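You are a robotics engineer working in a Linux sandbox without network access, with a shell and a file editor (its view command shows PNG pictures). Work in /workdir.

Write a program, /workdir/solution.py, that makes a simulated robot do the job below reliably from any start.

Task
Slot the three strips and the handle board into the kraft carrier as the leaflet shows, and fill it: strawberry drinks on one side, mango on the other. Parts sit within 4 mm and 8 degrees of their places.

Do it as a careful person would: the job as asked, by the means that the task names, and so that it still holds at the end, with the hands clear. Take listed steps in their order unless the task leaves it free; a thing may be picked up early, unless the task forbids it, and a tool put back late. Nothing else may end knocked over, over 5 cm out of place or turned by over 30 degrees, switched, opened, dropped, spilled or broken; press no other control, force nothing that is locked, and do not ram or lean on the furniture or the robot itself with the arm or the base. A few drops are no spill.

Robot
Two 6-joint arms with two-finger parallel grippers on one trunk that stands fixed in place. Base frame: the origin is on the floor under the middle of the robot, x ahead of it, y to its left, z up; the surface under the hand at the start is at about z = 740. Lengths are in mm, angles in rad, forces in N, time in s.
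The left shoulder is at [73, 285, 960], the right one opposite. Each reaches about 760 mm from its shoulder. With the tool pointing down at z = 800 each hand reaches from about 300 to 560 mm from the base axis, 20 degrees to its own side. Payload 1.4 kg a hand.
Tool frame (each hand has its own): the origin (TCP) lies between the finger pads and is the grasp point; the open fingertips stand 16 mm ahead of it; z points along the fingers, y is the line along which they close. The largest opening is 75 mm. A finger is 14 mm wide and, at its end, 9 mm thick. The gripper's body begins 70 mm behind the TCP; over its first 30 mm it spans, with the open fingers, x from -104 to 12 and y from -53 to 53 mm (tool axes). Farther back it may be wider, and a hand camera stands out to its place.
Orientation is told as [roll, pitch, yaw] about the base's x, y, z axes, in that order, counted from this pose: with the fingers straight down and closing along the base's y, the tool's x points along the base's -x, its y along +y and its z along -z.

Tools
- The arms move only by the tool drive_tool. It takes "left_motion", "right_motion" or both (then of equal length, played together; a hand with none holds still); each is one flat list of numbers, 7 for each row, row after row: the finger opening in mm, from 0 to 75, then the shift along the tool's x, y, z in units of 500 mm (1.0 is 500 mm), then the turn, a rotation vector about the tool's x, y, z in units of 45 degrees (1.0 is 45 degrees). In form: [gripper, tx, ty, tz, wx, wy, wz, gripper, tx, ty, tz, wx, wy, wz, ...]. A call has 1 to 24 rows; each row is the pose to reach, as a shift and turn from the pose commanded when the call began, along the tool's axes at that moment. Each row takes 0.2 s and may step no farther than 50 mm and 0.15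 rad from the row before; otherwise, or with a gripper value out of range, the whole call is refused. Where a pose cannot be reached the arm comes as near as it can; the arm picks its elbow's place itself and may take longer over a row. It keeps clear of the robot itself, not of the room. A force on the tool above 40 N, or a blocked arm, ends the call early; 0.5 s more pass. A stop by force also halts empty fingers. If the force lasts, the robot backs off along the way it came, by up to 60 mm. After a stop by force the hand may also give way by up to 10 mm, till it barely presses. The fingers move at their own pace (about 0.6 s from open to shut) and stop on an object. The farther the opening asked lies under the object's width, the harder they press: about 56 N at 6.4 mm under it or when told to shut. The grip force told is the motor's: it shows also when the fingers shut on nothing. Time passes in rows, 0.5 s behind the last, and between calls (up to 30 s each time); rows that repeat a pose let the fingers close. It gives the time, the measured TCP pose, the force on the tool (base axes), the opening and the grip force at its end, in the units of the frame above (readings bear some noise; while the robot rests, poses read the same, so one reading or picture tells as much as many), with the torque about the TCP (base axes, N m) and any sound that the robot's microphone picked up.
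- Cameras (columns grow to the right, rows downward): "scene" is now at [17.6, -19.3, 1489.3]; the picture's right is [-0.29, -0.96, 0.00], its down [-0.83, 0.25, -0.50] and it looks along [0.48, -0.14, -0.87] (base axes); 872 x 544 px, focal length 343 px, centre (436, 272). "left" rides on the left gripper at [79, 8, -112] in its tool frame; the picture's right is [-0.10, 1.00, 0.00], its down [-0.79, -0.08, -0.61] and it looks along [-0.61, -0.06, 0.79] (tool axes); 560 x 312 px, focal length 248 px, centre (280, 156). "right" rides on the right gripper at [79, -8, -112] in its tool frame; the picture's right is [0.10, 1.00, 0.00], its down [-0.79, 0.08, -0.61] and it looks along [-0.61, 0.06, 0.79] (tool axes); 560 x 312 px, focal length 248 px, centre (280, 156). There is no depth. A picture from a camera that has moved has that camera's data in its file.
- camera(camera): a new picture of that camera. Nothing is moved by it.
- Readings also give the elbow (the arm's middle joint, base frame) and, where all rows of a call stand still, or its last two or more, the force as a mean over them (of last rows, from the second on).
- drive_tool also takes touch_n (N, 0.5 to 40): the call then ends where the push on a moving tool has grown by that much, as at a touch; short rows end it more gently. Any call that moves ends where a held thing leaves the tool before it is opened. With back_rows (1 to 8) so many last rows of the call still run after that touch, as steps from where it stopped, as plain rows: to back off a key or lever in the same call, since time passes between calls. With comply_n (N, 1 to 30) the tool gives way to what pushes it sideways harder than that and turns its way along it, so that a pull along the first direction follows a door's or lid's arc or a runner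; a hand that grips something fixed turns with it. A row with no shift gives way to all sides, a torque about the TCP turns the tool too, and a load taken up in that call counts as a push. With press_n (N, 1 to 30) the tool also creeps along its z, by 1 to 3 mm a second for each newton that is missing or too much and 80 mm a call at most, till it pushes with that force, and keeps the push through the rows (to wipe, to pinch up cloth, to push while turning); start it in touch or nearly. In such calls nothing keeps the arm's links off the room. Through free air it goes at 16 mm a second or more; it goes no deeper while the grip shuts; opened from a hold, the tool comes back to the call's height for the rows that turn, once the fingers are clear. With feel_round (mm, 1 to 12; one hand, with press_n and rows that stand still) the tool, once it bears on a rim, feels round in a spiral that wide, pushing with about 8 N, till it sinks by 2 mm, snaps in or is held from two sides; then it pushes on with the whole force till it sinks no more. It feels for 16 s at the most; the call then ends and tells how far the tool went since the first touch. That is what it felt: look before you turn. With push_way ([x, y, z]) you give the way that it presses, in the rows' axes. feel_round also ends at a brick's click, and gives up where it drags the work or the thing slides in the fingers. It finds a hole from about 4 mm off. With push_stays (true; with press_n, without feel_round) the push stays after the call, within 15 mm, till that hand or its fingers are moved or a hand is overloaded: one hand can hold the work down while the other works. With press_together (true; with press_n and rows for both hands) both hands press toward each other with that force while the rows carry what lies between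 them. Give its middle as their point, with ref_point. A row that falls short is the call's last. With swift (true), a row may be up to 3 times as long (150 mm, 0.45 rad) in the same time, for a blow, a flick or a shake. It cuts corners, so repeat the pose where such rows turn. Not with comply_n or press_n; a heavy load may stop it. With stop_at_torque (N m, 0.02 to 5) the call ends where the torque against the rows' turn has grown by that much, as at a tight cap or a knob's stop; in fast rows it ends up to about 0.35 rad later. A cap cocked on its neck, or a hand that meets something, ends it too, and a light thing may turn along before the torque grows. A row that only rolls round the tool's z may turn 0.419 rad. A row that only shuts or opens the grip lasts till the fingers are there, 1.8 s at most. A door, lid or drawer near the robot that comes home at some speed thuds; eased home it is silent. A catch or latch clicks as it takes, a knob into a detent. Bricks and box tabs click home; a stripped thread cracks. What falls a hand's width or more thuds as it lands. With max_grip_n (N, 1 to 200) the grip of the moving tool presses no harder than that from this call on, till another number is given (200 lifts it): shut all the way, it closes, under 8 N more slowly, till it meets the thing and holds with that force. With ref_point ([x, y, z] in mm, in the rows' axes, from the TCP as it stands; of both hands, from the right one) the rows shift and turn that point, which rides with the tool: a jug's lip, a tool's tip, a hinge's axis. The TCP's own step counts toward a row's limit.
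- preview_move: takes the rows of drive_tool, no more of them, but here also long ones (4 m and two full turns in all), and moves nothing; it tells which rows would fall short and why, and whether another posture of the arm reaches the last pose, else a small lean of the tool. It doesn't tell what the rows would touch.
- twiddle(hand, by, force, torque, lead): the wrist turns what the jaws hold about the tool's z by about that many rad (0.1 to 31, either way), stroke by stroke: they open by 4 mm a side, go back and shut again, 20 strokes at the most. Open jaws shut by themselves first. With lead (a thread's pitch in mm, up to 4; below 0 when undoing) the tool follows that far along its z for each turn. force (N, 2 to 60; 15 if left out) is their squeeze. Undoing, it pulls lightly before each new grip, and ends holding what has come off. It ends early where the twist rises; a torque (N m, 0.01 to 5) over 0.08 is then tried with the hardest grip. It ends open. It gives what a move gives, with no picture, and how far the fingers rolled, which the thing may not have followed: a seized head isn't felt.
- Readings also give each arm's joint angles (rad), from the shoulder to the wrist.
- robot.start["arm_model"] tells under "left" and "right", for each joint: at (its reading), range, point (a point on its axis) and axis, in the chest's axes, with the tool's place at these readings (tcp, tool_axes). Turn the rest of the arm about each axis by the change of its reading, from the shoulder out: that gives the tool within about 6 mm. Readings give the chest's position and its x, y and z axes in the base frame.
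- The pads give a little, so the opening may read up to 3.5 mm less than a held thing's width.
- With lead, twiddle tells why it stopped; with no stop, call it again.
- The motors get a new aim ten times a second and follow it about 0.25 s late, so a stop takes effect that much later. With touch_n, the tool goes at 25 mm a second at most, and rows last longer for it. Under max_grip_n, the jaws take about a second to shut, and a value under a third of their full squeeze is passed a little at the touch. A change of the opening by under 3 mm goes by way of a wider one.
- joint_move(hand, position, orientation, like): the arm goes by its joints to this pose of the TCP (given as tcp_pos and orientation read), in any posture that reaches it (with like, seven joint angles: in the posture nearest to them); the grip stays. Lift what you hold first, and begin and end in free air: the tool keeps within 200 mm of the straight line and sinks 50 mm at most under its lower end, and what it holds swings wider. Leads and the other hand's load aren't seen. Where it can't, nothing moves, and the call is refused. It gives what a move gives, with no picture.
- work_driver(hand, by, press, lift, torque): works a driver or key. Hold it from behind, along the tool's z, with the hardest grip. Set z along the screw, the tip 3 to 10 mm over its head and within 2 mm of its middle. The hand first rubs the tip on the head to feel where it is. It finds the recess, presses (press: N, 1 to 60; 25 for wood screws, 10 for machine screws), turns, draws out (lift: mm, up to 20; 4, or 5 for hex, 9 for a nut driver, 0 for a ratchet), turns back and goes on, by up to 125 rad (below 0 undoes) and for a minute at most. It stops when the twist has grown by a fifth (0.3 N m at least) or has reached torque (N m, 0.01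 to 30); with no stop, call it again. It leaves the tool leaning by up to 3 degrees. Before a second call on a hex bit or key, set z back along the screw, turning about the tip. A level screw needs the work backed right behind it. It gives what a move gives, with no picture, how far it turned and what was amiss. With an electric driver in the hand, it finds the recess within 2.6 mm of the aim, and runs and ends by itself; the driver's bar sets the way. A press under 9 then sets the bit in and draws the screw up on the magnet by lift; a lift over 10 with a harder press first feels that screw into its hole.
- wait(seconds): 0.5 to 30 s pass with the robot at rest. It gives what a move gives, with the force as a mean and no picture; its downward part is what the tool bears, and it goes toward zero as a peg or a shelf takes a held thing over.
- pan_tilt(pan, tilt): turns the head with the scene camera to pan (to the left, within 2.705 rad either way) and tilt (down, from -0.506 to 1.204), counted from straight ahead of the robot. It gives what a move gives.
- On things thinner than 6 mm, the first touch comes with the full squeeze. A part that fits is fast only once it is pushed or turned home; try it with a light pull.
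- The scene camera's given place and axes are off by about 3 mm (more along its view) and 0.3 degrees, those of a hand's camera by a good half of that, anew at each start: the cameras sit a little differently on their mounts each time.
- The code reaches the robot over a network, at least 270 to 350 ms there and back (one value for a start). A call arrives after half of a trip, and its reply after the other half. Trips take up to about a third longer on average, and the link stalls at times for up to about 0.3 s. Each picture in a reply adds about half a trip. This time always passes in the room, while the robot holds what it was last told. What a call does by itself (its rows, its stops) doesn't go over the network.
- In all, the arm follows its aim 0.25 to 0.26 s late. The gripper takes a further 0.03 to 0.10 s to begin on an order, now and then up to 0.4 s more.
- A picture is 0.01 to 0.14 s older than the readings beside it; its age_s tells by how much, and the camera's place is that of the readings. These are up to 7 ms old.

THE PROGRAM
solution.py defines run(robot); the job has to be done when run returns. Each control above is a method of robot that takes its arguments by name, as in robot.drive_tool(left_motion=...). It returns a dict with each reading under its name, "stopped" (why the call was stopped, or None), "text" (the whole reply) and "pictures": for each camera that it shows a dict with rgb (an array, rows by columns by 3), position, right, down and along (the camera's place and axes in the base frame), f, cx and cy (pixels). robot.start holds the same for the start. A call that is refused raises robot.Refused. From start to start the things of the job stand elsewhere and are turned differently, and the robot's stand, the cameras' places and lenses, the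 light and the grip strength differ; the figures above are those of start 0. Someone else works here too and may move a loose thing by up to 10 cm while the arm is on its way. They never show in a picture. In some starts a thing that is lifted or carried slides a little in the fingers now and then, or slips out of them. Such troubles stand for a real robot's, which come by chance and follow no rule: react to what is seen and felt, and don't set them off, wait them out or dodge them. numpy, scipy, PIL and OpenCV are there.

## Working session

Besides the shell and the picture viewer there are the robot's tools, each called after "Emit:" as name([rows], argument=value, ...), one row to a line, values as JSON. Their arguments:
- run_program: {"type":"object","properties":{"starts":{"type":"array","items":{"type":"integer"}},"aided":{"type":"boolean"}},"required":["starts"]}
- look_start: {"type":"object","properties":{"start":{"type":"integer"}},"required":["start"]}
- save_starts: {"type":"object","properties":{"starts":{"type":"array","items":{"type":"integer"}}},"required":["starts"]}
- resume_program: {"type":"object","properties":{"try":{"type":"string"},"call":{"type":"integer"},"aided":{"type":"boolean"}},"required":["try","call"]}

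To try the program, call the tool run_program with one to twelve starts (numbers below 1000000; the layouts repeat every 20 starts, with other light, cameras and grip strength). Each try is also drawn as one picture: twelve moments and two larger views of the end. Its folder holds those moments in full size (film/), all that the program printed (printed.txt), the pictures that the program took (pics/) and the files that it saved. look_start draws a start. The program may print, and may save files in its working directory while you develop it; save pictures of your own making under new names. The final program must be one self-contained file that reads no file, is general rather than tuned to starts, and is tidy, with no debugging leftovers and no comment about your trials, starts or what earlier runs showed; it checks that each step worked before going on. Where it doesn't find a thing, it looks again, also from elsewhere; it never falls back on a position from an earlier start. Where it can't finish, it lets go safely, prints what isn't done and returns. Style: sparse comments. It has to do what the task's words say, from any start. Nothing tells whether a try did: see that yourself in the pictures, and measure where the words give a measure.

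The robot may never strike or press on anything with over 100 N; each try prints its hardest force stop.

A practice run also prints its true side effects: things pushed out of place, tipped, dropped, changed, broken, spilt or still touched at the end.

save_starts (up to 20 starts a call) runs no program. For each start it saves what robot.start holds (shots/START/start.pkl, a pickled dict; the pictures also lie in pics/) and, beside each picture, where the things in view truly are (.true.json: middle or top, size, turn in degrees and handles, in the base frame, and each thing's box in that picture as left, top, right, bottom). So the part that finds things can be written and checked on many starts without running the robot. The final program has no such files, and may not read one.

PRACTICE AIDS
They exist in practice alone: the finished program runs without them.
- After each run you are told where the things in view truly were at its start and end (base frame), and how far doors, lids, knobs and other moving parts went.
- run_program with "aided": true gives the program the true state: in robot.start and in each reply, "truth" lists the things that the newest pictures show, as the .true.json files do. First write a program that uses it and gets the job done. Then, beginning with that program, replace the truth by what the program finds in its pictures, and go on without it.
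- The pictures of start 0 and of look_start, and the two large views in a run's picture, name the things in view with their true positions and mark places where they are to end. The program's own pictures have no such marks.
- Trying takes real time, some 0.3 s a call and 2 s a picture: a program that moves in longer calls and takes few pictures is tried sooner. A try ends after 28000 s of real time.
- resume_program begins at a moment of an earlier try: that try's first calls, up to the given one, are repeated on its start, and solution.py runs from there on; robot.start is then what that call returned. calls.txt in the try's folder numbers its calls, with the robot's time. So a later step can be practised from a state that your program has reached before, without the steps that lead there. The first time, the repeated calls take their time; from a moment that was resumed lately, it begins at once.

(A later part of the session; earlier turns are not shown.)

```bash
cd /workdir; cat src/shapes.py src/world.py; cat dev/ld.py dev/harness.py dev/drop.py dev/e9.py dev/st.sh
```

```text
def slab(a, b, c, at=(0, 0, 0), rounded=0.0):
    """A collision box with full sizes a, b, c, standing on the point at; its upright edges may be rounded."""
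    return np.r_[at[0], at[1], at[2] + c / 2, a / 2 - rounded, b / 2 - rounded, c / 2, rounded]


def gap(shape, T, P):
    """Distances of points from the slabs of a shape at T."""
    slabs, P = shape.slabs.T[..., None].astype(np.float32), apply(inverse(T), P).T.astype(np.float32, order='C')
    x, y, z = np.maximum(np.abs(P[:, None] - slabs[:3]) - slabs[3:6], 0) ** 2
    return np.sqrt((np.maximum(np.sqrt(x + y) - slabs[6], 0) ** 2 + z).min(0))


def beads(line, spacing, radius=0.0):
    line, out = np.array(line, float), []
    for a, b in zip(line, line[1:]):
        out.append(np.linspace(a, b, int(np.linalg.norm(b - a) / spacing) + 1, endpoint=False))
    out = np.vstack(out + [line[-1]])
    return np.c_[out, np.full(len(out), radius)]


class Shape:
    """Solids that hide, edges to be seen, slabs to keep clear of and balls that stand for it when it is carried."""

    def __init__(self, solids, edges, slabs=(), balls=None):
        self.solids, self.lines, self.slabs, self.balls = solids, np.vstack(edges), np.array(slabs), balls
        self.skin = corners = self.lines.reshape(-1, 3)
        self.middle = (corners.min(0) + corners.max(0)) / 2
        self.radius = np.linalg.norm(corners - self.middle, axis=1).max() + 1
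        if len(slabs):
            reach = self.slabs[:, 3:6] + self.slabs[:, 6:] * (1, 1, 0)
            low, high = (self.slabs[:, :3] - reach).min(0), (self.slabs[:, :3] + reach).max(0)
            self.box = (low + high) / 2, (high - low) / 2

    def depth(self, R):
        """How far the shape reaches below its origin, when turned by each of R."""
        return -(R[:, 2] @ self.skin.T).min(1)

    def edges(self, eye):
        return self.lines

    def hides(self, eye, P):
        return np.any([np.zeros(len(P), bool)] + [s.hides(eye, P) for s in self.solids], 0)


class Bottle(Shape):
    profile = np.array([(0, 17.2), (1.5, 18.5), (4, 19.1), (58, 19.2), (62, 18.6), (66, 17), (70, 14.6), (74, 11.5),
                        (79.3, 11.5), (79.4, 12.4), (84, 12.4)])

    def __init__(self):
        rings = [self.ring(z) for z in (19.6, 55.6, 79.4, 84)]
        super().__init__([], [np.stack([r, np.roll(r, 1, 0)], 1) for r in rings],
                         [slab(38, 38, 65, rounded=19), slab(32, 32, 72, rounded=16), slab(25, 25, 84, rounded=12.5)],
                         beads([(0, 0, 15), (0, 0, 65)], 12, 21))
        self.middle, self.radius = Z * 42, 47
        self.body = np.vstack([self.ring(z, 32) for z in self.profile[:8, 0]])
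        self.skin = np.vstack([self.ring(z) for z in (0, 4, 58, 84)])

    def ring(self, z, n=16):
        a = np.arange(n) * 2 * np.pi / n
        r = np.interp(z, *self.profile.T) * (1 + 3.3 / n ** 2)
        return np.c_[r * np.cos(a), r * np.sin(a), np.full(n, z)]

    def edges(self, eye):
        ahead = unit(self.middle - eye)
        side = unit(np.cross(ahead, (.1, .2, 1)))
        d = self.body - eye
        shadow = 1e3 * np.c_[d @ side, d @ np.cross(ahead, side)] / np.maximum(d @ ahead, 1)[:, None]
        rim = self.body[cv2.convexHull(shadow.astype(np.float32), returnPoints=False)[:, 0]]
        rim = np.stack([rim, np.roll(rim, 1, 0)], 1)
        return np.vstack([self.lines, rim[rim[..., 2].max(1) < self.profile[7, 0]]])

    def hides(self, eye, P):
        d = unit(eye - P)
        nearest = ((self.middle - P) * d).sum(1, keepdims=True)
        t = np.maximum(nearest + np.linspace(-46, 46, 40), 1)
        Q = P[:, None] + t[..., None] * d[:, None]
        return (np.hypot(Q[..., 0], Q[..., 1]) < np.interp(Q[..., 2], *self.profile.T, 0, 0) - .5).any(1)


class Group(Shape):
    def __init__(self, parts):
        super().__init__([], [apply(T, shape.lines) for shape, T in parts], parts[0][0].slabs)
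        self.parts = parts

    def edges(self, eye):
        return np.vstack([apply(T, shape.edges(apply(inverse(T), eye))) for shape, T in self.parts])

    def hides(self, eye, P):
        return hidden(eye, P, self.parts)


class Card(Shape):
    """A piece of card that stands on its lower edge, its length along x; face holds points spread over it."""

    def __init__(self, half_outline, slabs, holes=()):
        outline = half_outline + [(-x, z) for x, z in half_outline[::-1]]
        solid = Prism([outline, *holes], -CARD / 2, CARD / 2, pose(R=turn(X * np.pi / 2)))
        super().__init__([solid], [solid.edges()], slabs, beads([(x, 0, z) for x, z in outline + outline[:1]], 10, 2))
        x, z = np.meshgrid(np.linspace(-.92, .92, 8) * self.box[1][0], np.linspace(.07, 1.93, 6) * self.box[1][2])
        points = vector(x.ravel(), 0, z.ravel())
        self.face = points[solid.hides(Y * 1e4, points - 5 * Y)]


def carrier_shape():
    outer, inner = rectangle(178, 91), rectangle(172.2, 85.3)
    walls = Prism([outer, inner], 0, RIM)
    ribs = Prism([rectangle(3, 5.5, x + a, y) for x in SLOTS_X for a in (-3.25, 3.25) for y in (-40.25, 40.25)], FLOOR, 44)
    edges = [walls.edges([RIM], False), Prism([outer], 0, RIM).edges([0]), Prism([inner], FLOOR, RIM).edges([FLOOR])]
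    slabs = [slab(178, 91, FLOOR), *(slab(184, 6, RIM, (0, y, 0)) for y in (-45.6, 45.6)),
             *(slab(6, 97, RIM, (x, 0, 0)) for x in (-89.1, 89.1))]
    return Shape([walls, ribs], edges, slabs)


def block_shape(a, b, c, grooves=()):
    solid, sides = Prism([rectangle(a, b)], 0, c), [-b / 2, *(y + d for y in grooves for d in (-3, 3)), b / 2]
    bars = [slab(a, high - low, c, (0, (low + high) / 2, 0)) for low, high in zip(sides[::2], sides[1::2])]
    return Shape([solid], [solid.edges()], [slab(a, b, 2), *bars])


def trunk_shape():
    plate = Prism([rectangle(238, 850, 37)], 700, 858)
    bases = [slab(84, 130, 915, (60, y, 0), 42) for y in (-300, 300)]
    return Shape([plate], [plate.edges()], [slab(110, 110, 1600, rounded=55), slab(238, 860, 852, (37, 0, 0)), *bases])


def leaflet_shape():
    solid = Prism([rectangle(420, 305, 0, 152.5)], -1, 0, pose(R=turn(X * np.pi / 3)))
    steps = [slab(420, 200 - .56 * z, 15, (0, 100 + .28 * z, z)) for z in range(0, 270, 15)]
    return Shape([solid], [solid.edges([0], False)], steps + [slab(1500, 40, 500, (0, 225, 0))])


def slot(x, depth):
    return [(x - 4.7, 0), (x - 1.65, 4), (x - 1.65, depth), (x + 1.65, depth), (x + 1.65, 4), (x + 4.7, 0)]


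CARRIER, RACK, STAND = carrier_shape(), block_shape(104, 121, 16, RACK_Y), block_shape(187, 33, 17, [0])
BOTTLE, LEAFLET, TRUNK = Bottle(), leaflet_shape(), trunk_shape()
STRIP = Card([(40.7, 0), (42.2, 2), (42.2, 54), (4.7, 54), (1.65, 50), (1.65, 23)], [slab(84, CARD, 54)])
HOLE = [(24.7 + 10 * np.cos(a), 84 + 10 * np.sin(a)) for a in np.linspace(-np.pi / 2, np.pi / 2, 5)]
BOARD = Card(slot(0, 24)[3:] + slot(43, 24) + [(83.5, 0), (85, 2), (85, 54), (60, 54), (48, 108)],
             [slab(170, CARD, 54), slab(120, CARD, 72), slab(112, CARD, 90), slab(104, CARD, 108)],
             [HOLE + [(-x, z) for x, z in HOLE[::-1]]])

# A finger in the tool frame, y counted outward from its pad: what its camera sees of it, and its sections along z.
FINGER_BACK = np.array([(7.2, 1.7, 14.3), (7.17, 4.69, -1.79), (7.43, 6.64, -13.93), (7.8, 9.87, -22.79),
                        (7.8, 13.66, -31.8), (7.91, 20.72, -48.95)])
FINGER_PAD = np.array([(7.2, 1.7, 14.3), (5.32, 0, 14.69), (-4.65, -.13, 14.34), (-17.36, -.36, -1.69),
                       (-28.84, .4, -14.86), (-42.29, 1.32, -29.87)])
FINGER_CUTS = np.array([[(x, y, z) for x in (near, far) for y in (inner, outer)] for z, near, far, inner, outer in
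                        [(15, 6, -5, 0, 2), (-1, 7, -22, 0, 4.7), (-14, 7.5, -35, 0, 6.7), (-29, 8, -50, 1, 13),
                         (-44, 8, -91, 2, 19), (-62, 8, -91, 3, 23)]], float)
WRIST = np.array([(-44, 0, -125, 42), (25, 0, -115, 25), (55, 0, -125, 25), (91, 0, -128, 30)])


def both_fingers(points, width):
    points = points + Y * width / 2
    return np.concatenate([points, points * (1, -1, 1)])


def finger_shape(width):
    return Shape([], [both_fingers(np.stack([line[:-1], line[1:]], 1), width) for line in (FINGER_BACK, FINGER_PAD)])


def hand_hulls(width):
    fingers = both_fingers(np.concatenate([FINGER_CUTS[:-1], FINGER_CUTS[1:]], 1), width)
    return [*fingers, np.array([(x, y, z) for x in (-104, 12) for y in (-57, 57) for z in (-65, -100)], float)]


def hand_balls(width):
    stout = FINGER_CUTS.copy()
    stout[1:4, 2:, 0] -= 8
    stout[0, 1::2, 1] += 2
    finger = np.vstack([beads(stout[:, k], 6)[:, :3] for k in range(4)])
    fingers = both_fingers(finger, width)
    body = [(x, y, -82, 20) for x in np.linspace(-88, -4, 4) for y in np.linspace(-40, 40, 4)]
    return np.vstack([np.c_[fingers, np.zeros(len(fingers))], body, WRIST])


def hand_bulk(width):
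    body = [(x, y, -78, 36) for x in (-76, -16) for y in (-30, 30)]
    fingers = both_fingers(np.array([(-5, 2, 0), (-18, 8, -32), (-50, 8, -45)]), width)
    return np.vstack([body, np.c_[fingers, [16, 25, 25] * 2], WRIST])


def guard_balls():
    """What the robot itself keeps clear of its trunk and shoulders."""
    fingers = both_fingers(FINGER_CUTS[[0, 2, 4, 5]].reshape(-1, 3), 75)
    return np.vstack([np.c_[fingers, np.full(len(fingers), 15)], (85, -7, -121, 26), (85, 7, -121, 26), WRIST[0]])


def carried(T, balls):
    """The balls as each of the poses T carries them."""
    P = balls[:, :3] @ T[:, :3, :3].transpose(0, 2, 1) + T[:, None, :3, 3]
    return np.dstack([P, np.broadcast_to(balls[:, 3], P.shape[:2])])


def apart(a, b):
    """The least distance between two sets of balls, for each pair of sets."""
    return (np.linalg.norm(a[:, :, None, :3] - b[:, None, :, :3], axis=-1) - a[:, :, None, 3] - b[:, None, :, 3]).min((1, 2))


class Belief:
    """A Kalman filter over everything that is uncertain: joints, camera mounts and the poses of things."""

    def __init__(self):
        self.x, self.P, self.bodies = np.zeros(STATES), np.zeros((STATES, STATES)), []
        self.used = 0

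    def reserve(self, sigma):
        block = np.arange(self.used, self.used + len(sigma))
        self.used += len(sigma)
        self.P[block, block] = np.square(sigma)
        return block

    def learn(self, J, info, pull, floor=0.0):
        """Takes in a measurement of J @ error, given in information form."""
        S = J @ self.P @ J.T + floor
        K = self.P @ J.T @ np.linalg.inv(np.eye(len(J)) + info @ S)
        self.x += K @ pull
        self.P -= K @ info @ J @ self.P
        self.P = (self.P + self.P.T) / 2
        for body in self.bodies:
            body.local = body.local @ step(self.x[body.block])
            self.x[body.block] = 0


def sigmas(x, y, z, roll, pitch, yaw):
    """Millimetres and degrees as one vector of mm and rad."""
    return np.r_[x, y, z, np.radians([roll, pitch, yaw])]


def carry(T):
    """Maps a small step of a frame to the step of a frame that rides on it at T."""
    A, Rt = np.zeros((6, 6)), T[:3, :3].T
    A[:3, :3] = A[3:, 3:] = Rt
    A[:3, 3:] = Rt @ np.cross(T[:3, 3], np.eye(3))
    return A


def spread_of(*sizes, about=np.eye(4)):
    """The covariance of a pose that is unsure by so many mm and degrees along and round the axes of about."""
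    A = carry(inverse(about)) * sigmas(*sizes)
    return A @ A.T


class Body:
    """An uncertain pose, on its own or riding on a parent (a hand or another body)."""

    def __init__(self, belief, shape=None):
        self.belief, self.shape, self.block = belief, shape, belief.reserve(np.zeros(6))
        self.parent, self.local, self.known = None, np.eye(4), False
        belief.bodies.append(self)

    @property
    def T(self):
        return self.parent.T @ self.local if self.parent else self.local

    def jacobian(self):
        J = carry(self.local) @ self.parent.jacobian() if self.parent else np.zeros((6, STATES))
        J[:, self.block] += np.eye(6)
        return J

    def against(self, other):
        return self.jacobian() - carry(inverse(other.T) @ self.T) @ other.jacobian()

    def put(self, T, spread, parent=None):
        self.parent, self.local, self.known = parent, T, True
        self.belief.P[self.block] = self.belief.P[:, self.block] = 0
        self.loosen(spread)

    def loosen(self, spread):
        self.belief.P[np.ix_(self.block, self.block)] += spread

    def hand_to(self, parent):
        F = np.eye(STATES)
        F[self.block] = self.against(parent) if parent else self.jacobian()
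        self.parent, self.local = parent, inverse(parent.T) @ self.T if parent else self.T
        self.belief.P = F @ self.belief.P @ F.T

    def tie(self, other, T, sigma):
        """Learns that this body is at T on the other one."""
        info = np.diag(1 / np.square(sigma))
        self.belief.learn(self.against(other), info, info @ unstep(inverse(self.T) @ other.T @ T))
exec(open('/workdir/dev/load.py').read())
def state(run,n):
    class U(pickle.Unpickler):
        def persistent_load(s,k): return R if k=='robot' else globals()[k]
        def find_class(s,m,n): return globals()[n] if n in globals() and m.startswith('<') else super().find_class(m,n)
    class R: pass
    d=glob.glob('/workdir/runs/%s*'%run)[0]
    j,R.start,_=U(open(d+'/state%d.pkl'%n,'rb')).load(); return j


import pickle, time, os, sys, traceback
np.set_printoptions(suppress=True, precision=1, linewidth=200)
LOG, PICS = open('trace.txt', 'w'), []
def say(*a): print(*a, file=LOG, flush=True)
def name(job, b):
    for k, v in vars(job).items():
        if k in ('parts','cards'): continue
        if v is b: return k
        if isinstance(v, list) and any(x is b for x in v) and k != 'things': return k[:-1] + str([x is b for x in v].index(True))
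    for k, v in job.bottles.items():
        if b in v: return k[0] + str(v.index(b))
    return 'fingers'
def six(d): return '[%.2f %.2f %.2f | %.1f %.1f %.1f]' % (*d[:3], *np.degrees(d[3:]))
class Spy:
    def __init__(s, r): s.r, s.start, s.Refused, s.n, s.last = r, r.start, r.Refused, 0, None
    def __getattr__(s, k):
        def f(**a):
            o = getattr(s.r, k)(**a); s.n += 1; s.last = o
            if k == 'camera': s.pic = o
            elif o['stopped'] or 'out of reach' in o['text']:
                say('   !!', s.n, o['stopped'], [l for l in o['text'].split('\n') if 'reach' in l]); print('call', s.n, 'stopped:', o['stopped'])
            return o
        return f
FITS = []
def spy(cls, fn, after):
    old = getattr(cls, fn)
    def f(*a, **k):
        r = old(*a, **k); after(r, *a, **k); return r
    setattr(cls, fn, f)
def before(cls, fn, pre):
    old = getattr(cls, fn)
    def f(*a, **k):
        pre(*a, **k); return old(*a, **k)
    setattr(cls, fn, f)
_refine, _search = refine, search
def refine(*a, **k):
    f = _refine(*a, **k); FITS.append(f); return f
def search(*a, **k):
    n = len(FITS); f = _search(*a, **k); del FITS[n:]; FITS.append(f); return f
def on_look(v, job, arm=None, **k):
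    o = job.robot.pic; hand = arm.hand if arm else 'scene'
    v.entry = dict(pic=o['pictures'][hand], hand=hand, truth=o.get('truth'), call=job.robot.n); PICS.append(v.entry); snap(job, v)
    say(' look', len(PICS) - 1, hand, 'call', job.robot.n)
def snap(job, v):
    v.entry.update(T=v.camera.T, free=np.packbits(v.free), things=[(name(job, b), b.T) for b in job.things if b.known], arms=[(a.T, a.width) for a in job.arms])
_measure = Station.measure
def measure(job, v, b, *a, **k):
    FITS.clear(); T0 = inverse(v.camera.T) @ b.T; ok = _measure(job, v, b, *a, **k); snap(job, v)
    m = pose(b.shape.middle) if b.shape else np.eye(4)
    say('    ', name(job, b), 'ok' if ok else 'none' if ok is None else 'FAIL', ' '.join('%.2f/%d' % (f.share, f.count) for f in FITS), six(unstep(inverse(T0 @ m) @ inverse(v.camera.T) @ b.T @ m)) if ok else '')
    return ok
Station.measure = measure
spy(Station, 'look', on_look)
_locate = Station.locate
def locate(job, v, *a, **k):
    FITS.clear(); T0 = v.camera.T; ok = _locate(job, v, *a, **k); snap(job, v)
    say('     locate', 'ok' if ok else 'FAIL', ' '.join('%.2f/%d' % (f.share, f.count) for f in FITS), six(unstep(inverse(T0) @ v.camera.T))); return ok
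Station.locate = locate
spy(Job, 'unsure', lambda r, *a: say('   unsure %.2f' % r))
spy(Station, 'travel', lambda r, j, arm, goal: say(' travel', arm.hand, goal[:3, 3], 'yaw %.0f tilt %.0f' % (np.degrees(np.arctan2(-goal[0, 1], goal[1, 1])), -np.degrees(np.arcsin(goal[2, 0]))), 'miss %.1f' % arm.miss(goal)))
spy(Arm, 'slide', lambda r, arm, goal, *a, **k: say('  slide', arm.hand, goal[:3, 3], 'err', arm.T[:3, 3] - goal[:3, 3], '%.1f°' % np.degrees(np.linalg.norm(unstep(inverse(goal) @ arm.T)[3:])), 'F', arm.robot.last[arm.hand + '_wrist_force'], 'w', arm.width))
spy(Arm, 'jaws', lambda r, arm, w, **k: say('  jaws', arm.hand, w, '->', arm.width))
spy(Job, 'off', lambda r, j, p, s: p.parent is j.carrier or say('   off', six(r)))
JOINTS=[]
_follow=Arm.follow
def follow(arm,path,free=True,**k):
    x=arm.belief.x; e=dict(hand=arm.hand,read0=arm.read.copy(),aim0=arm.aim.copy(),q0=arm.q,path=np.array(path),off=x[arm.offset]+x[arm.play],lash=x[arm.lash],band=arm.band(path[-1]),free=free,load=arm.load is not None)
    r=_follow(arm,path,free,**k); e.update(read1=arm.read.copy(),aim1=arm.aim.copy(),sent=arm.sent,q1=arm.q,call=arm.robot.n); JOINTS.append(e); return r
Arm.follow=follow
before(Arm,'send',lambda arm,aims,**k: setattr(arm,'sent',np.array(aims)))
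SHAPES=('CARRIER', 'RACK', 'STAND', 'LEAFLET', 'STRIP', 'BOARD', 'BOTTLE', 'TRUNK')
def checkpoint(job):
    r = job.robot
    class P(pickle.Pickler):
        def persistent_id(s, o):
            if o is r: return 'robot'
            if isinstance(o, Shape): return next((k for k in SHAPES if globals()[k] is o), None)
            return o.__name__ if isinstance(o, type) and globals().get(o.__name__) is o and o.__module__.startswith('<') else None
    with open('state%d.pkl' % r.n, 'wb') as f: P(f).dump((job, r.start, r.n))
    say('CHECKPOINT', r.n, 'cpu %.0f' % time.process_time())
def restore(path, robot):
    class U(pickle.Unpickler):
        def persistent_load(s, k): return robot if k == 'robot' else globals()[k]
    job, robot.start, robot.n = U(open(path, 'rb')).load()
    return job
def finish(job):
    for e in PICS: e['pic'] = dict(e['pic'], rgb=cv2.imencode('.png', e['pic']['rgb'][..., :3])[1])
    pickle.dump(PICS, open('pics.pkl', 'wb')); pickle.dump(JOINTS, open('joints.pkl', 'wb'))
    for a in job.arms: say(a.hand, 'offset', job.belief.x[a.offset] * 1e3, 'lash %.1f' % (job.belief.x[a.lash] * 1e3), 'friction', a.friction * 10)
FALLS=[]
_find_fallen=find_fallen
def find_fallen(views,shape,tint,others,guesses,random):
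    t0=time.process_time(); f=_find_fallen(views,shape,tint,others,guesses,random)
    key=lambda s:[k for k in ('CARRIER','RACK','STAND','LEAFLET','STRIP','BOARD','BOTTLE','TRUNK') if globals()[k] is s][0]
    FALLS.append(dict(looks=[[e is v.entry for e in PICS].index(True) for v in views],Ts=[v.T for v in views],shape=key(shape),tint=tint,others=[(key(s),T) for s,T in others],guesses=list(guesses),T=f.T))
    pickle.dump(FALLS,open('falls.pkl','wb')); m=apply(f.T,shape.middle)
    want={'BOTTLE':tint,'STRIP':'cross strip','BOARD':'handle board'}[key(shape)]
    near=min([np.linalg.norm(m-t['centre']) for v in views for t in v.entry['truth'] or [] if t['name'].startswith(want)]+[999])
    say('  FALLEN',key(shape),tint,len(views),m,'axis',f.T[:3,2],'%.2f/%d'%(f.share,f.count),'truth off %.0f'%near,'cpu %.0f'%(time.process_time()-t0)); return f
before(Job,'set_aside',lambda j,a: say('==== ASIDE',name(j,a.load),a.hand))
before(Job,'hand_over',lambda j,a,T,G: say('==== HANDOVER',name(j,a.load),a.hand,T[:3,3]))
spy(Job,'plan_rescue',lambda r,j,p,T,*a: bool(a) or say('  rescue %.1f'%r[0],r[1] and r[1].hand,r[2] is not None and r[2][:3,3]))
DROP=dict(p=.45,kinds='SBb',phases=('lift','travel','hover'),seed=0,most=99)
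class Dropper:
    def __init__(s): s.plan=None; s.phase=None; s.n=0; s.rng=None
D=Dropper()
def _arm_pick(j,p,a,G):
    if D.rng is None: D.rng=np.random.default_rng(int(abs(j.robot.start['left_tcp_pos'][0])*10)+DROP['seed'])
    kind='b' if p.shape is BOTTLE else 'S' if p.shape is STRIP else 'B'
    D.phase='lift'; D.plan=None
    if kind in DROP['kinds'] and not getattr(p,'dropped',0) and D.n<DROP['most'] and D.rng.random()<DROP['p']: D.plan=(D.rng.choice(DROP['phases']),D.rng.uniform(*DROP.get('when',(.15,.95))))
before(Job,'pick',_arm_pick)
before(Job,'deliver',lambda j,a: setattr(D,'phase','travel'))
before(Job,'line_up',lambda j,*a: setattr(D,'phase','late'))
_slide=Arm.slide
def slide(arm,*a,**k):
    if arm.load and D.phase=='travel': D.phase='hover'
    return _slide(arm,*a,**k)
Arm.slide=slide
_send=Arm.send
def send(arm,aims,**k):
    if arm.load and D.plan and D.plan[0]==D.phase and len(aims)>=2 and arm.grip==0:
        r=arm.robot; at=min(int(D.plan[1]*len(aims)),len(aims)-1); say('DROP',D.plan,at,len(aims)); print('inject',D.plan[0],'call',r.n); D.plan=None; D.n+=1; arm.load.dropped=1
        aims=np.vstack([aims,[aims[-1]]*6]); count=[0]
        class W:
            def drive_tool(s,**a):
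                key=arm.hand+'_motion'; rows=np.reshape(a[key],(-1,7))
                for row in rows:
                    if at<=count[0]<at+4: row[0]=min(75,arm.span+22)
                    count[0]+=1
                return r.drive_tool(**dict(a,**{key:rows.ravel().tolist()}))
        arm.robot=W()
        try: return _send(arm,aims,**k)
        finally: arm.robot=r
    return _send(arm,aims,**k)
Arm.send=send
class Enough(Exception): pass
def _enough(j):
    checkpoint(j)
    if sum(map(j.seated,j.parts))>=globals().get('STOP',99) or j.troubles>=globals().get('MOST',5): raise Enough
before(Job,'advance',_enough); before(Job,'take_stock',_enough)
before(Job,'pick',lambda j,p,a,G: say('==== PICK',name(j,p),a.hand,'span',span(p.shape,G),'at',G[:3,3],'z',(p.T@G)[:3,2],'y',(p.T@G)[:3,1]))
before(Job,'insert',lambda j,a,p,s: say('==== INSERT',name(j,p),a.hand))
_print=print
def print(*a,**k):
    if a and a[0]=='Looking again:': say('TROUBLE',*a[1:])
    _print(*a,**k)
def run(robot):
    spy_=Spy(robot); R=globals().get('RESUME')
    if R and R.endswith('start.pkl'):
        s=pickle.load(open(R,'rb')); s.update(robot.wait(seconds=.5)); s['pictures']={k:robot.camera(camera=k)['pictures'][k] for k in ('scene','left','right')}; spy_.start=s
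        job=Job(spy_); globals().get('HOOK',id)(job)
    elif R:
        job=restore(R,spy_); globals().get('HOOK',id)(job)
        if globals().get('GO'):
            t=job.take_stock; job.take_stock=lambda: job.__dict__.pop('take_stock')
    else: job=Job(spy_)
    try:
        job.work()
    except Enough: pass
    except Exception as e:
        say(traceback.format_exc()); print('CRASH',repr(e)[:100])
    else:
        job.finish()
    print('seated',sum(map(job.seated,job.parts)),'cpu %.0f'%time.process_time()); finish(job)
#!/bin/bash
for d in /workdir/runs/$1*; do echo "## ${d##*/}"; grep -E '^(====|TROUBLE|DROP|  FALLEN|  rescue|Traceback|[A-Za-z]*Error)| look .* scene' $d/trace.txt | awk '/ look /{l=$2;next} /FALLEN/{print $0,"@"l;next} {print}' | sed -e 's/  */ /g' -e 's/==== //' -e "s/np.str_//" | cut -c1-140 | awk '/^(PICK|INSERT)/{printf "%s %s %s; ",$1,$2,substr($3,1,1);next}{print}'; echo; done
```

```bash
cd /workdir; cat src/vis.py
```

```text
class Prism:
    """Outlines in the frame's xy plane, drawn out from z0 to z1."""

    def __init__(self, loops, z0, z1, frame=np.eye(4)):
        self.loops = [np.array(l, float) for l in loops]
        self.a = np.vstack(self.loops)
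        self.b = np.vstack([np.roll(l, -1, 0) for l in self.loops])
        self.z0, self.z1, self.frame = z0, z1, frame

    def edges(self, levels=None, uprights=True):
        lift = lambda P, z: np.c_[P, np.full(len(P), z)]
        E = [np.stack([lift(self.a, z), lift(self.b, z)], 1) for z in levels or (self.z0, self.z1)]
        if uprights:
            E.append(np.stack([lift(self.a, self.z0), lift(self.a, self.z1)], 1))
        return apply(self.frame, np.vstack(E))

    def hides(self, eye, P):
        back = inverse(self.frame)
        P, eye = apply(back, P), apply(back, eye)
        d = eye - P
        d[np.abs(d[:, 2]) < 1e-6, 2] = 1e-6
        t = np.sort(np.c_[self.z0 + .02 - P[:, 2], self.z1 - .02 - P[:, 2]] / d[:, 2:], 1)
        t0, t1 = np.maximum(t[:, 0], .4 / np.linalg.norm(d, axis=1)), np.minimum(t[:, 1], 1)
        out = np.zeros(len(P), bool)
        k = np.flatnonzero(t1 > t0)
        s, u = P[k, :2] + d[k, :2] * t0[k, None], d[k, :2] * (t1 - t0)[k, None]
        e = self.b - self.a
        w = self.a[None] - s[:, None]
        den = u[:, None, 0] * e[:, 1] - u[:, None, 1] * e[:, 0]
        den[np.abs(den) < 1e-12] = 1e-12
        along = (w[..., 0] * e[:, 1] - w[..., 1] * e[:, 0]) / den
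        across = (w[..., 0] * u[:, None, 1] - w[..., 1] * u[:, None, 0]) / den
        cut = (across >= 0) & (across < 1) & (along > 0)
        out[k] = (cut & (along < 1)).any(1) | (cut.sum(1) % 2 == 1)
        return out


def rectangle(w, d, x=0.0, y=0.0):
    return [(x - w / 2, y - d / 2), (x + w / 2, y - d / 2), (x + w / 2, y + d / 2), (x - w / 2, y + d / 2)]


def pieces(edges, counts):
    """Cuts each edge into about so many pieces; gives their middles and (shortened) half spans."""
    n = np.rint(counts).astype(int)
    which = np.repeat(np.arange(len(edges)), n)
    k = np.arange(len(which)) - np.repeat(np.cumsum(n) - n, n)
    span = (edges[which, 1] - edges[which, 0]) / n[which, None]
    return edges[which, 0] + span * (k[:, None] + .5), span * .4


def hidden(eye, P, bodies):
    """Which of the points one of the bodies, each a shape and its pose, hides from the eye."""
    out = np.zeros(len(P), bool)
    for shape, T in bodies:
        back = inverse(T)
        e, Q = apply(back, eye), apply(back, P)
        near = ~out & (np.linalg.norm(np.cross(unit(Q - e), shape.middle - e), axis=1) < shape.radius)
        if near.any():
            out[near] = shape.hides(e, Q[near])
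    return out


def camera_pose(pic):
    R = np.array([pic['right'], pic['down'], pic['along']], float).T
    return pose(pic['position'], Rotation.from_matrix(R).as_matrix())


class View:
    """A picture, its camera's pose T, and the mask of the pixels that the robot itself doesn't cover."""

    def __init__(self, pic, camera=None):
        self.camera, self.T = camera, camera.T if camera else camera_pose(pic)
        self.f, self.c = pic['f'], np.array([pic['cx'], pic['cy']]) - .5
        self.rgb = np.ascontiguousarray(pic['rgb'][..., :3])
        self.tone = np.sqrt(self.rgb.astype(np.float32) + 8) * 22
        self.size = np.array(self.rgb.shape[1::-1])
        self.free = np.ones(self.rgb.shape[:2], np.uint8)

    def pixels(self, P):
        C = apply(inverse(self.T), P)
        return C[..., :2] / np.maximum(C[..., 2:], 1.0) * self.f + self.c

    def rays(self, U):
        U = np.atleast_2d(U)
        return unit(np.c_[(U - self.c) / self.f, np.ones(len(U))] @ self.T[:3, :3].T)

    def on_level(self, U, z):
        d = self.rays(U)
        return self.T[:3, 3] + d * ((z - self.T[2, 3]) / np.minimum(d[:, 2], -1e-3))[:, None]

    def sample(self, image, U):
        flat_ = U.reshape(-1, U.shape[-2], 2).astype(np.float32)
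        out = cv2.remap(image, flat_[..., 0], flat_[..., 1], cv2.INTER_LINEAR, borderMode=cv2.BORDER_REPLICATE)
        return out.reshape(U.shape[:-1] + image.shape[2:])

    def open_at(self, U):
        inside = ((U > 2) & (U < self.size - 3)).all(-1)
        I = np.clip(np.rint(U), 0, self.size - 1).astype(int)
        return inside & (self.free[I[..., 1], I[..., 0]] > 0)

    def cover(self, hulls=(), balls=(), rim=2):
        covered, back = np.zeros_like(self.free), inverse(self.T)
        for hull in hulls:
            if apply(back, hull)[:, 2].min() > 15:
                cv2.fillConvexPoly(covered, cv2.convexHull(np.rint(self.pixels(hull)).astype(np.int32)), 1)
        for ball in balls:
            depth = apply(back, ball[:3])[2]
            if depth > ball[3] + 15:
                cv2.circle(covered, tuple(int(u) for u in self.pixels(ball[:3])), int(ball[3] * self.f / depth), 1, -1)
        self.free &= 1 - cv2.dilate(covered, np.ones((2 * rim + 1,) * 2))

    def marks(self, shape, T, others=(), piece=7.0):
        """Short visible pieces of the shape's edges: middles and half spans in the shape's frame."""
        E = shape.edges(apply(inverse(T), self.T[:3, 3]))
        depth = apply(inverse(self.T) @ T, E)[..., 2]
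        size = np.linalg.norm(np.diff(self.pixels(apply(T, E)), axis=1)[:, 0], axis=1)
        keep = (depth.min(1) > 5) & (size > 1.5)
        mid, half = pieces(E[keep], np.clip(size[keep] / piece, 1, 60))
        P = apply(T, np.vstack([mid - half, mid + half]))
        ok = self.open_at(self.pixels(P))
        ok[ok] = ~hidden(self.T[:3, 3], P[ok], [(shape, T), *others])
        ok = ok.reshape(2, -1).all(0)
        return mid[ok], half[ok]

    def normals(self, T, mid, half):
        U = self.pixels(apply(T, mid))
        t = self.pixels(apply(T, mid + half)) - U
        return U, t, unit(t[:, ::-1] * [-1, 1])

    def edge_profiles(self, U, t, n, reach):
        """Edge strength across each mark, in half pixels from -reach to reach."""
        s = np.arange(-2 * reach - 1, 2 * reach + 2) / 2
        grid = U[:, None, None] + np.linspace(-1, 1, 5)[:, None, None] * t[:, None, None] + s[:, None] * n[:, None, None]
        colour = self.sample(self.tone, grid).mean(1)
        colour = cv2.GaussianBlur(colour, (5, 1), .9)
        g = colour[:, 2:] - colour[:, :-2]
        grey = g.mean(-1, keepdims=True)
        strength = np.sqrt(grey[..., 0] ** 2 + 1.5 * ((g - grey) ** 2).sum(-1))
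        return strength * self.open_at(grid[:, 2, 1:-1])

    def jacobian(self, T, mid, n):
        M = inverse(self.T) @ T
        C = apply(M, mid)
        g = np.c_[n, -(n * C[:, :2]).sum(1) / C[:, 2]] * (self.f / C[:, 2:]) @ M[:3, :3]
        return np.c_[g, np.cross(mid, g)]

    @cached_property
    def slopes(self):
        """For each of twelve directions, a map of how clear an edge across it is."""
        soft, maps = cv2.GaussianBlur(self.tone, (0, 0), .7), []
        gx, gy = (cv2.Sobel(soft, cv2.CV_32F, a, 1 - a) / 8 for a in (1, 0))
        for a in np.arange(12) * np.pi / 12:
            on = np.linalg.norm(gx * np.cos(a) + gy * np.sin(a), axis=2)
            off = np.linalg.norm(gy * np.cos(a) - gx * np.sin(a), axis=2)
            g = np.maximum(on - 1.5 * off, 0).astype(np.float32)
            g = cv2.dilate(g / (g + 12), np.ones((2, 2)))
            maps.append(cv2.GaussianBlur(g - cv2.blur(g, (15, 15)), (0, 0), 1.0))
        return np.array(maps)

    @cached_property
    def tints(self):
        """Maps of how much each pixel looks like a flavour, the table, anything brown, or the pale card of the dividers."""
        r, g, b = np.moveaxis(np.log(cv2.GaussianBlur(self.rgb, (0, 0), .6).astype(np.float32) + 12), 2, 0)
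        over = lambda v, low, high: np.clip((v - low) / (high - low), 0, 1)
        table = over(g - r, .03, .12) * over(g - b, -.05, .02)
        warm, red = (v - float(np.median(np.r_[v[table > .8], [usual] * 300])) for v, usual in ((r - b, -.06), (r - g, -.18)))
        return {'strawberry': over(r - g, .4, .65) * over(b - g, -.02, .1),
                'mango': over(r - b, .85, 1.15) * over(g - b, .45, .65),
                'table': table, 'brown': over(r - g, 0, .08) * over(g - b, 0, .1),
                'card': over(warm, .2, .28) * over(warm, .56, .48) * over(red, .22, .27) * over(red, .44, .38)}

    def halved(self):
        """The same view with half as many pixels each way."""
        small = View(dict(rgb=cv2.pyrDown(self.rgb), f=self.f / 2, cx=self.c[0] / 2 + .5, cy=self.c[1] / 2 + .5), self)
        small.free = self.free[::2, ::2]
        return small


def peaks(strength, reach, keep=6):
    a, b, c = strength[:, :-2], strength[:, 1:-1], strength[:, 2:]
    height = np.where((b > a) & (b >= c) & (a > 0) & (c > 0), b, 0)
    where = (np.arange(1, strength.shape[1] - 1) + .5 * (a - c) / np.minimum(a - 2 * b + c, -1e-6)) / 2 - reach
    best = np.argsort(-height, 1)[:, :keep]
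    height = np.take_along_axis(height, best, 1)
    return np.where(height > 0, np.take_along_axis(where, best, 1), 1e3), height ** 2 / (height ** 2 + 36)


class Fit:
    """A fitted pose; share is the part of its count edge marks that met an edge, info and pull feed the filter."""

    def __init__(self, T, score=-1e3, share=0.0, count=0, info=None, pull=None):
        self.T, self.score, self.share, self.count, self.info, self.pull = T, score, share, count, info, pull
        self.rough = False


def refine(view, shape, T, prior, root, others=(), reaches=(5, 3, 2)):
    """Fits the pose T to the picture's edges; root's columns are the one-sigma steps from prior."""
    weight = np.linalg.pinv(root)
    for reach in reaches:
        mid, half = view.marks(shape, T, others)
        if len(mid) < 4:
            return Fit(T)
        U, t, n = view.normals(T, mid, half)
        S, W = peaks(view.edge_profiles(U, t, n, reach), reach, min(6, 2 * reach))
        J, away = view.jacobian(T, mid, n), unstep(inverse(prior) @ T)
        A, x0, x = J @ root, weight @ away, np.zeros(root.shape[1])
        for sigma in np.geomspace(reach * .4, .5, 8):
            r = S - (A @ x)[:, None]
            like = W * np.exp(-.5 * (r / sigma) ** 2)
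            like /= like.sum(1, keepdims=True) + .15
            sure, k = like.sum(1), .4 / sigma ** 2
            x += np.linalg.solve(k * A.T @ (A * sure[:, None]) + np.eye(len(x)), k * A.T @ (like * r).sum(1) - x0 - x)
        T = T @ step(root @ x)
    hit = (W * np.exp(-.5 * ((S - (A @ x)[:, None]) / .6) ** 2)).max(1)
    info = k * J.T @ (J * sure[:, None])
    return Fit(T, hit.sum() - .3 * len(hit) - .5 * ((x0 + x) ** 2).sum(), hit.mean(), len(hit),
               info, k * J.T @ (like * S).sum(1) + info @ away)


def search(view, shape, T, root, others=(), tries=6):
    """Like refine, but tries poses all over the range that root allows wherever that is wider than a few pixels."""
    mid, half = view.marks(shape, T, others)
    if len(mid) < 6:
        return Fit(T)
    some = np.linspace(0, len(mid) - 1, min(len(mid), 220)).astype(int)
    U, _, n = view.normals(T, mid[some], half[some])
    A = np.stack([view.jacobian(T, mid[some], np.tile(e, (len(U), 1))) for e in np.eye(2)], 1) @ root
    _, sizes, axes = np.linalg.svd((A * n[..., None]).sum(1) / np.sqrt(len(U)), full_matrices=False)
    if sizes[0] < 1.3:
        return refine(view, shape, T, T, root, others)
    pitch = 1.4
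    while np.prod(2 * np.floor(3.3 * sizes / pitch) + 1) > 1.2e5:
        pitch *= 1.1
    x = np.stack(np.meshgrid(*(np.arange(-k, k + 1) * pitch / max(size, 1e-6) for size, k in
                               zip(sizes, np.floor(3.3 * sizes / pitch)))), -1).reshape(-1, 6)
    x = x[(x ** 2).sum(1) < 14]
    maps = view.slopes * view.free
    maps[:, [0, -1]] = maps[:, :, [0, -1]] = 0
    kind = np.rint(np.arctan2(n[:, 1], n[:, 0]) / np.pi * 12).astype(int) % 12
    scores, shifts = -.0015 * (x ** 2).sum(1), (x @ axes).astype(np.float32)
    for k, u, a in zip(kind, U.astype(np.float32) + .5, A.astype(np.float32)):
        column, row = (np.clip(shifts @ a[i] + u[i], 0, view.size[i] - 1).astype(np.int32) for i in (0, 1))
        scores += maps[k][row, column] / len(U)
    fits = [refine(view, shape, T, T, root, others)]
    for _ in range(tries):
        i = scores.argmax()
        if scores[i] > -1:
            fits.append(refine(view, shape, T @ step(root @ shifts[i]), T, root, others))
        scores[np.linalg.norm((x - x[i]) * sizes, axis=1) < max(3.5, 1.5 * pitch)] = -1
    best = max(fits, key=lambda fit: fit.score)
    best.rough = True
    return best
```

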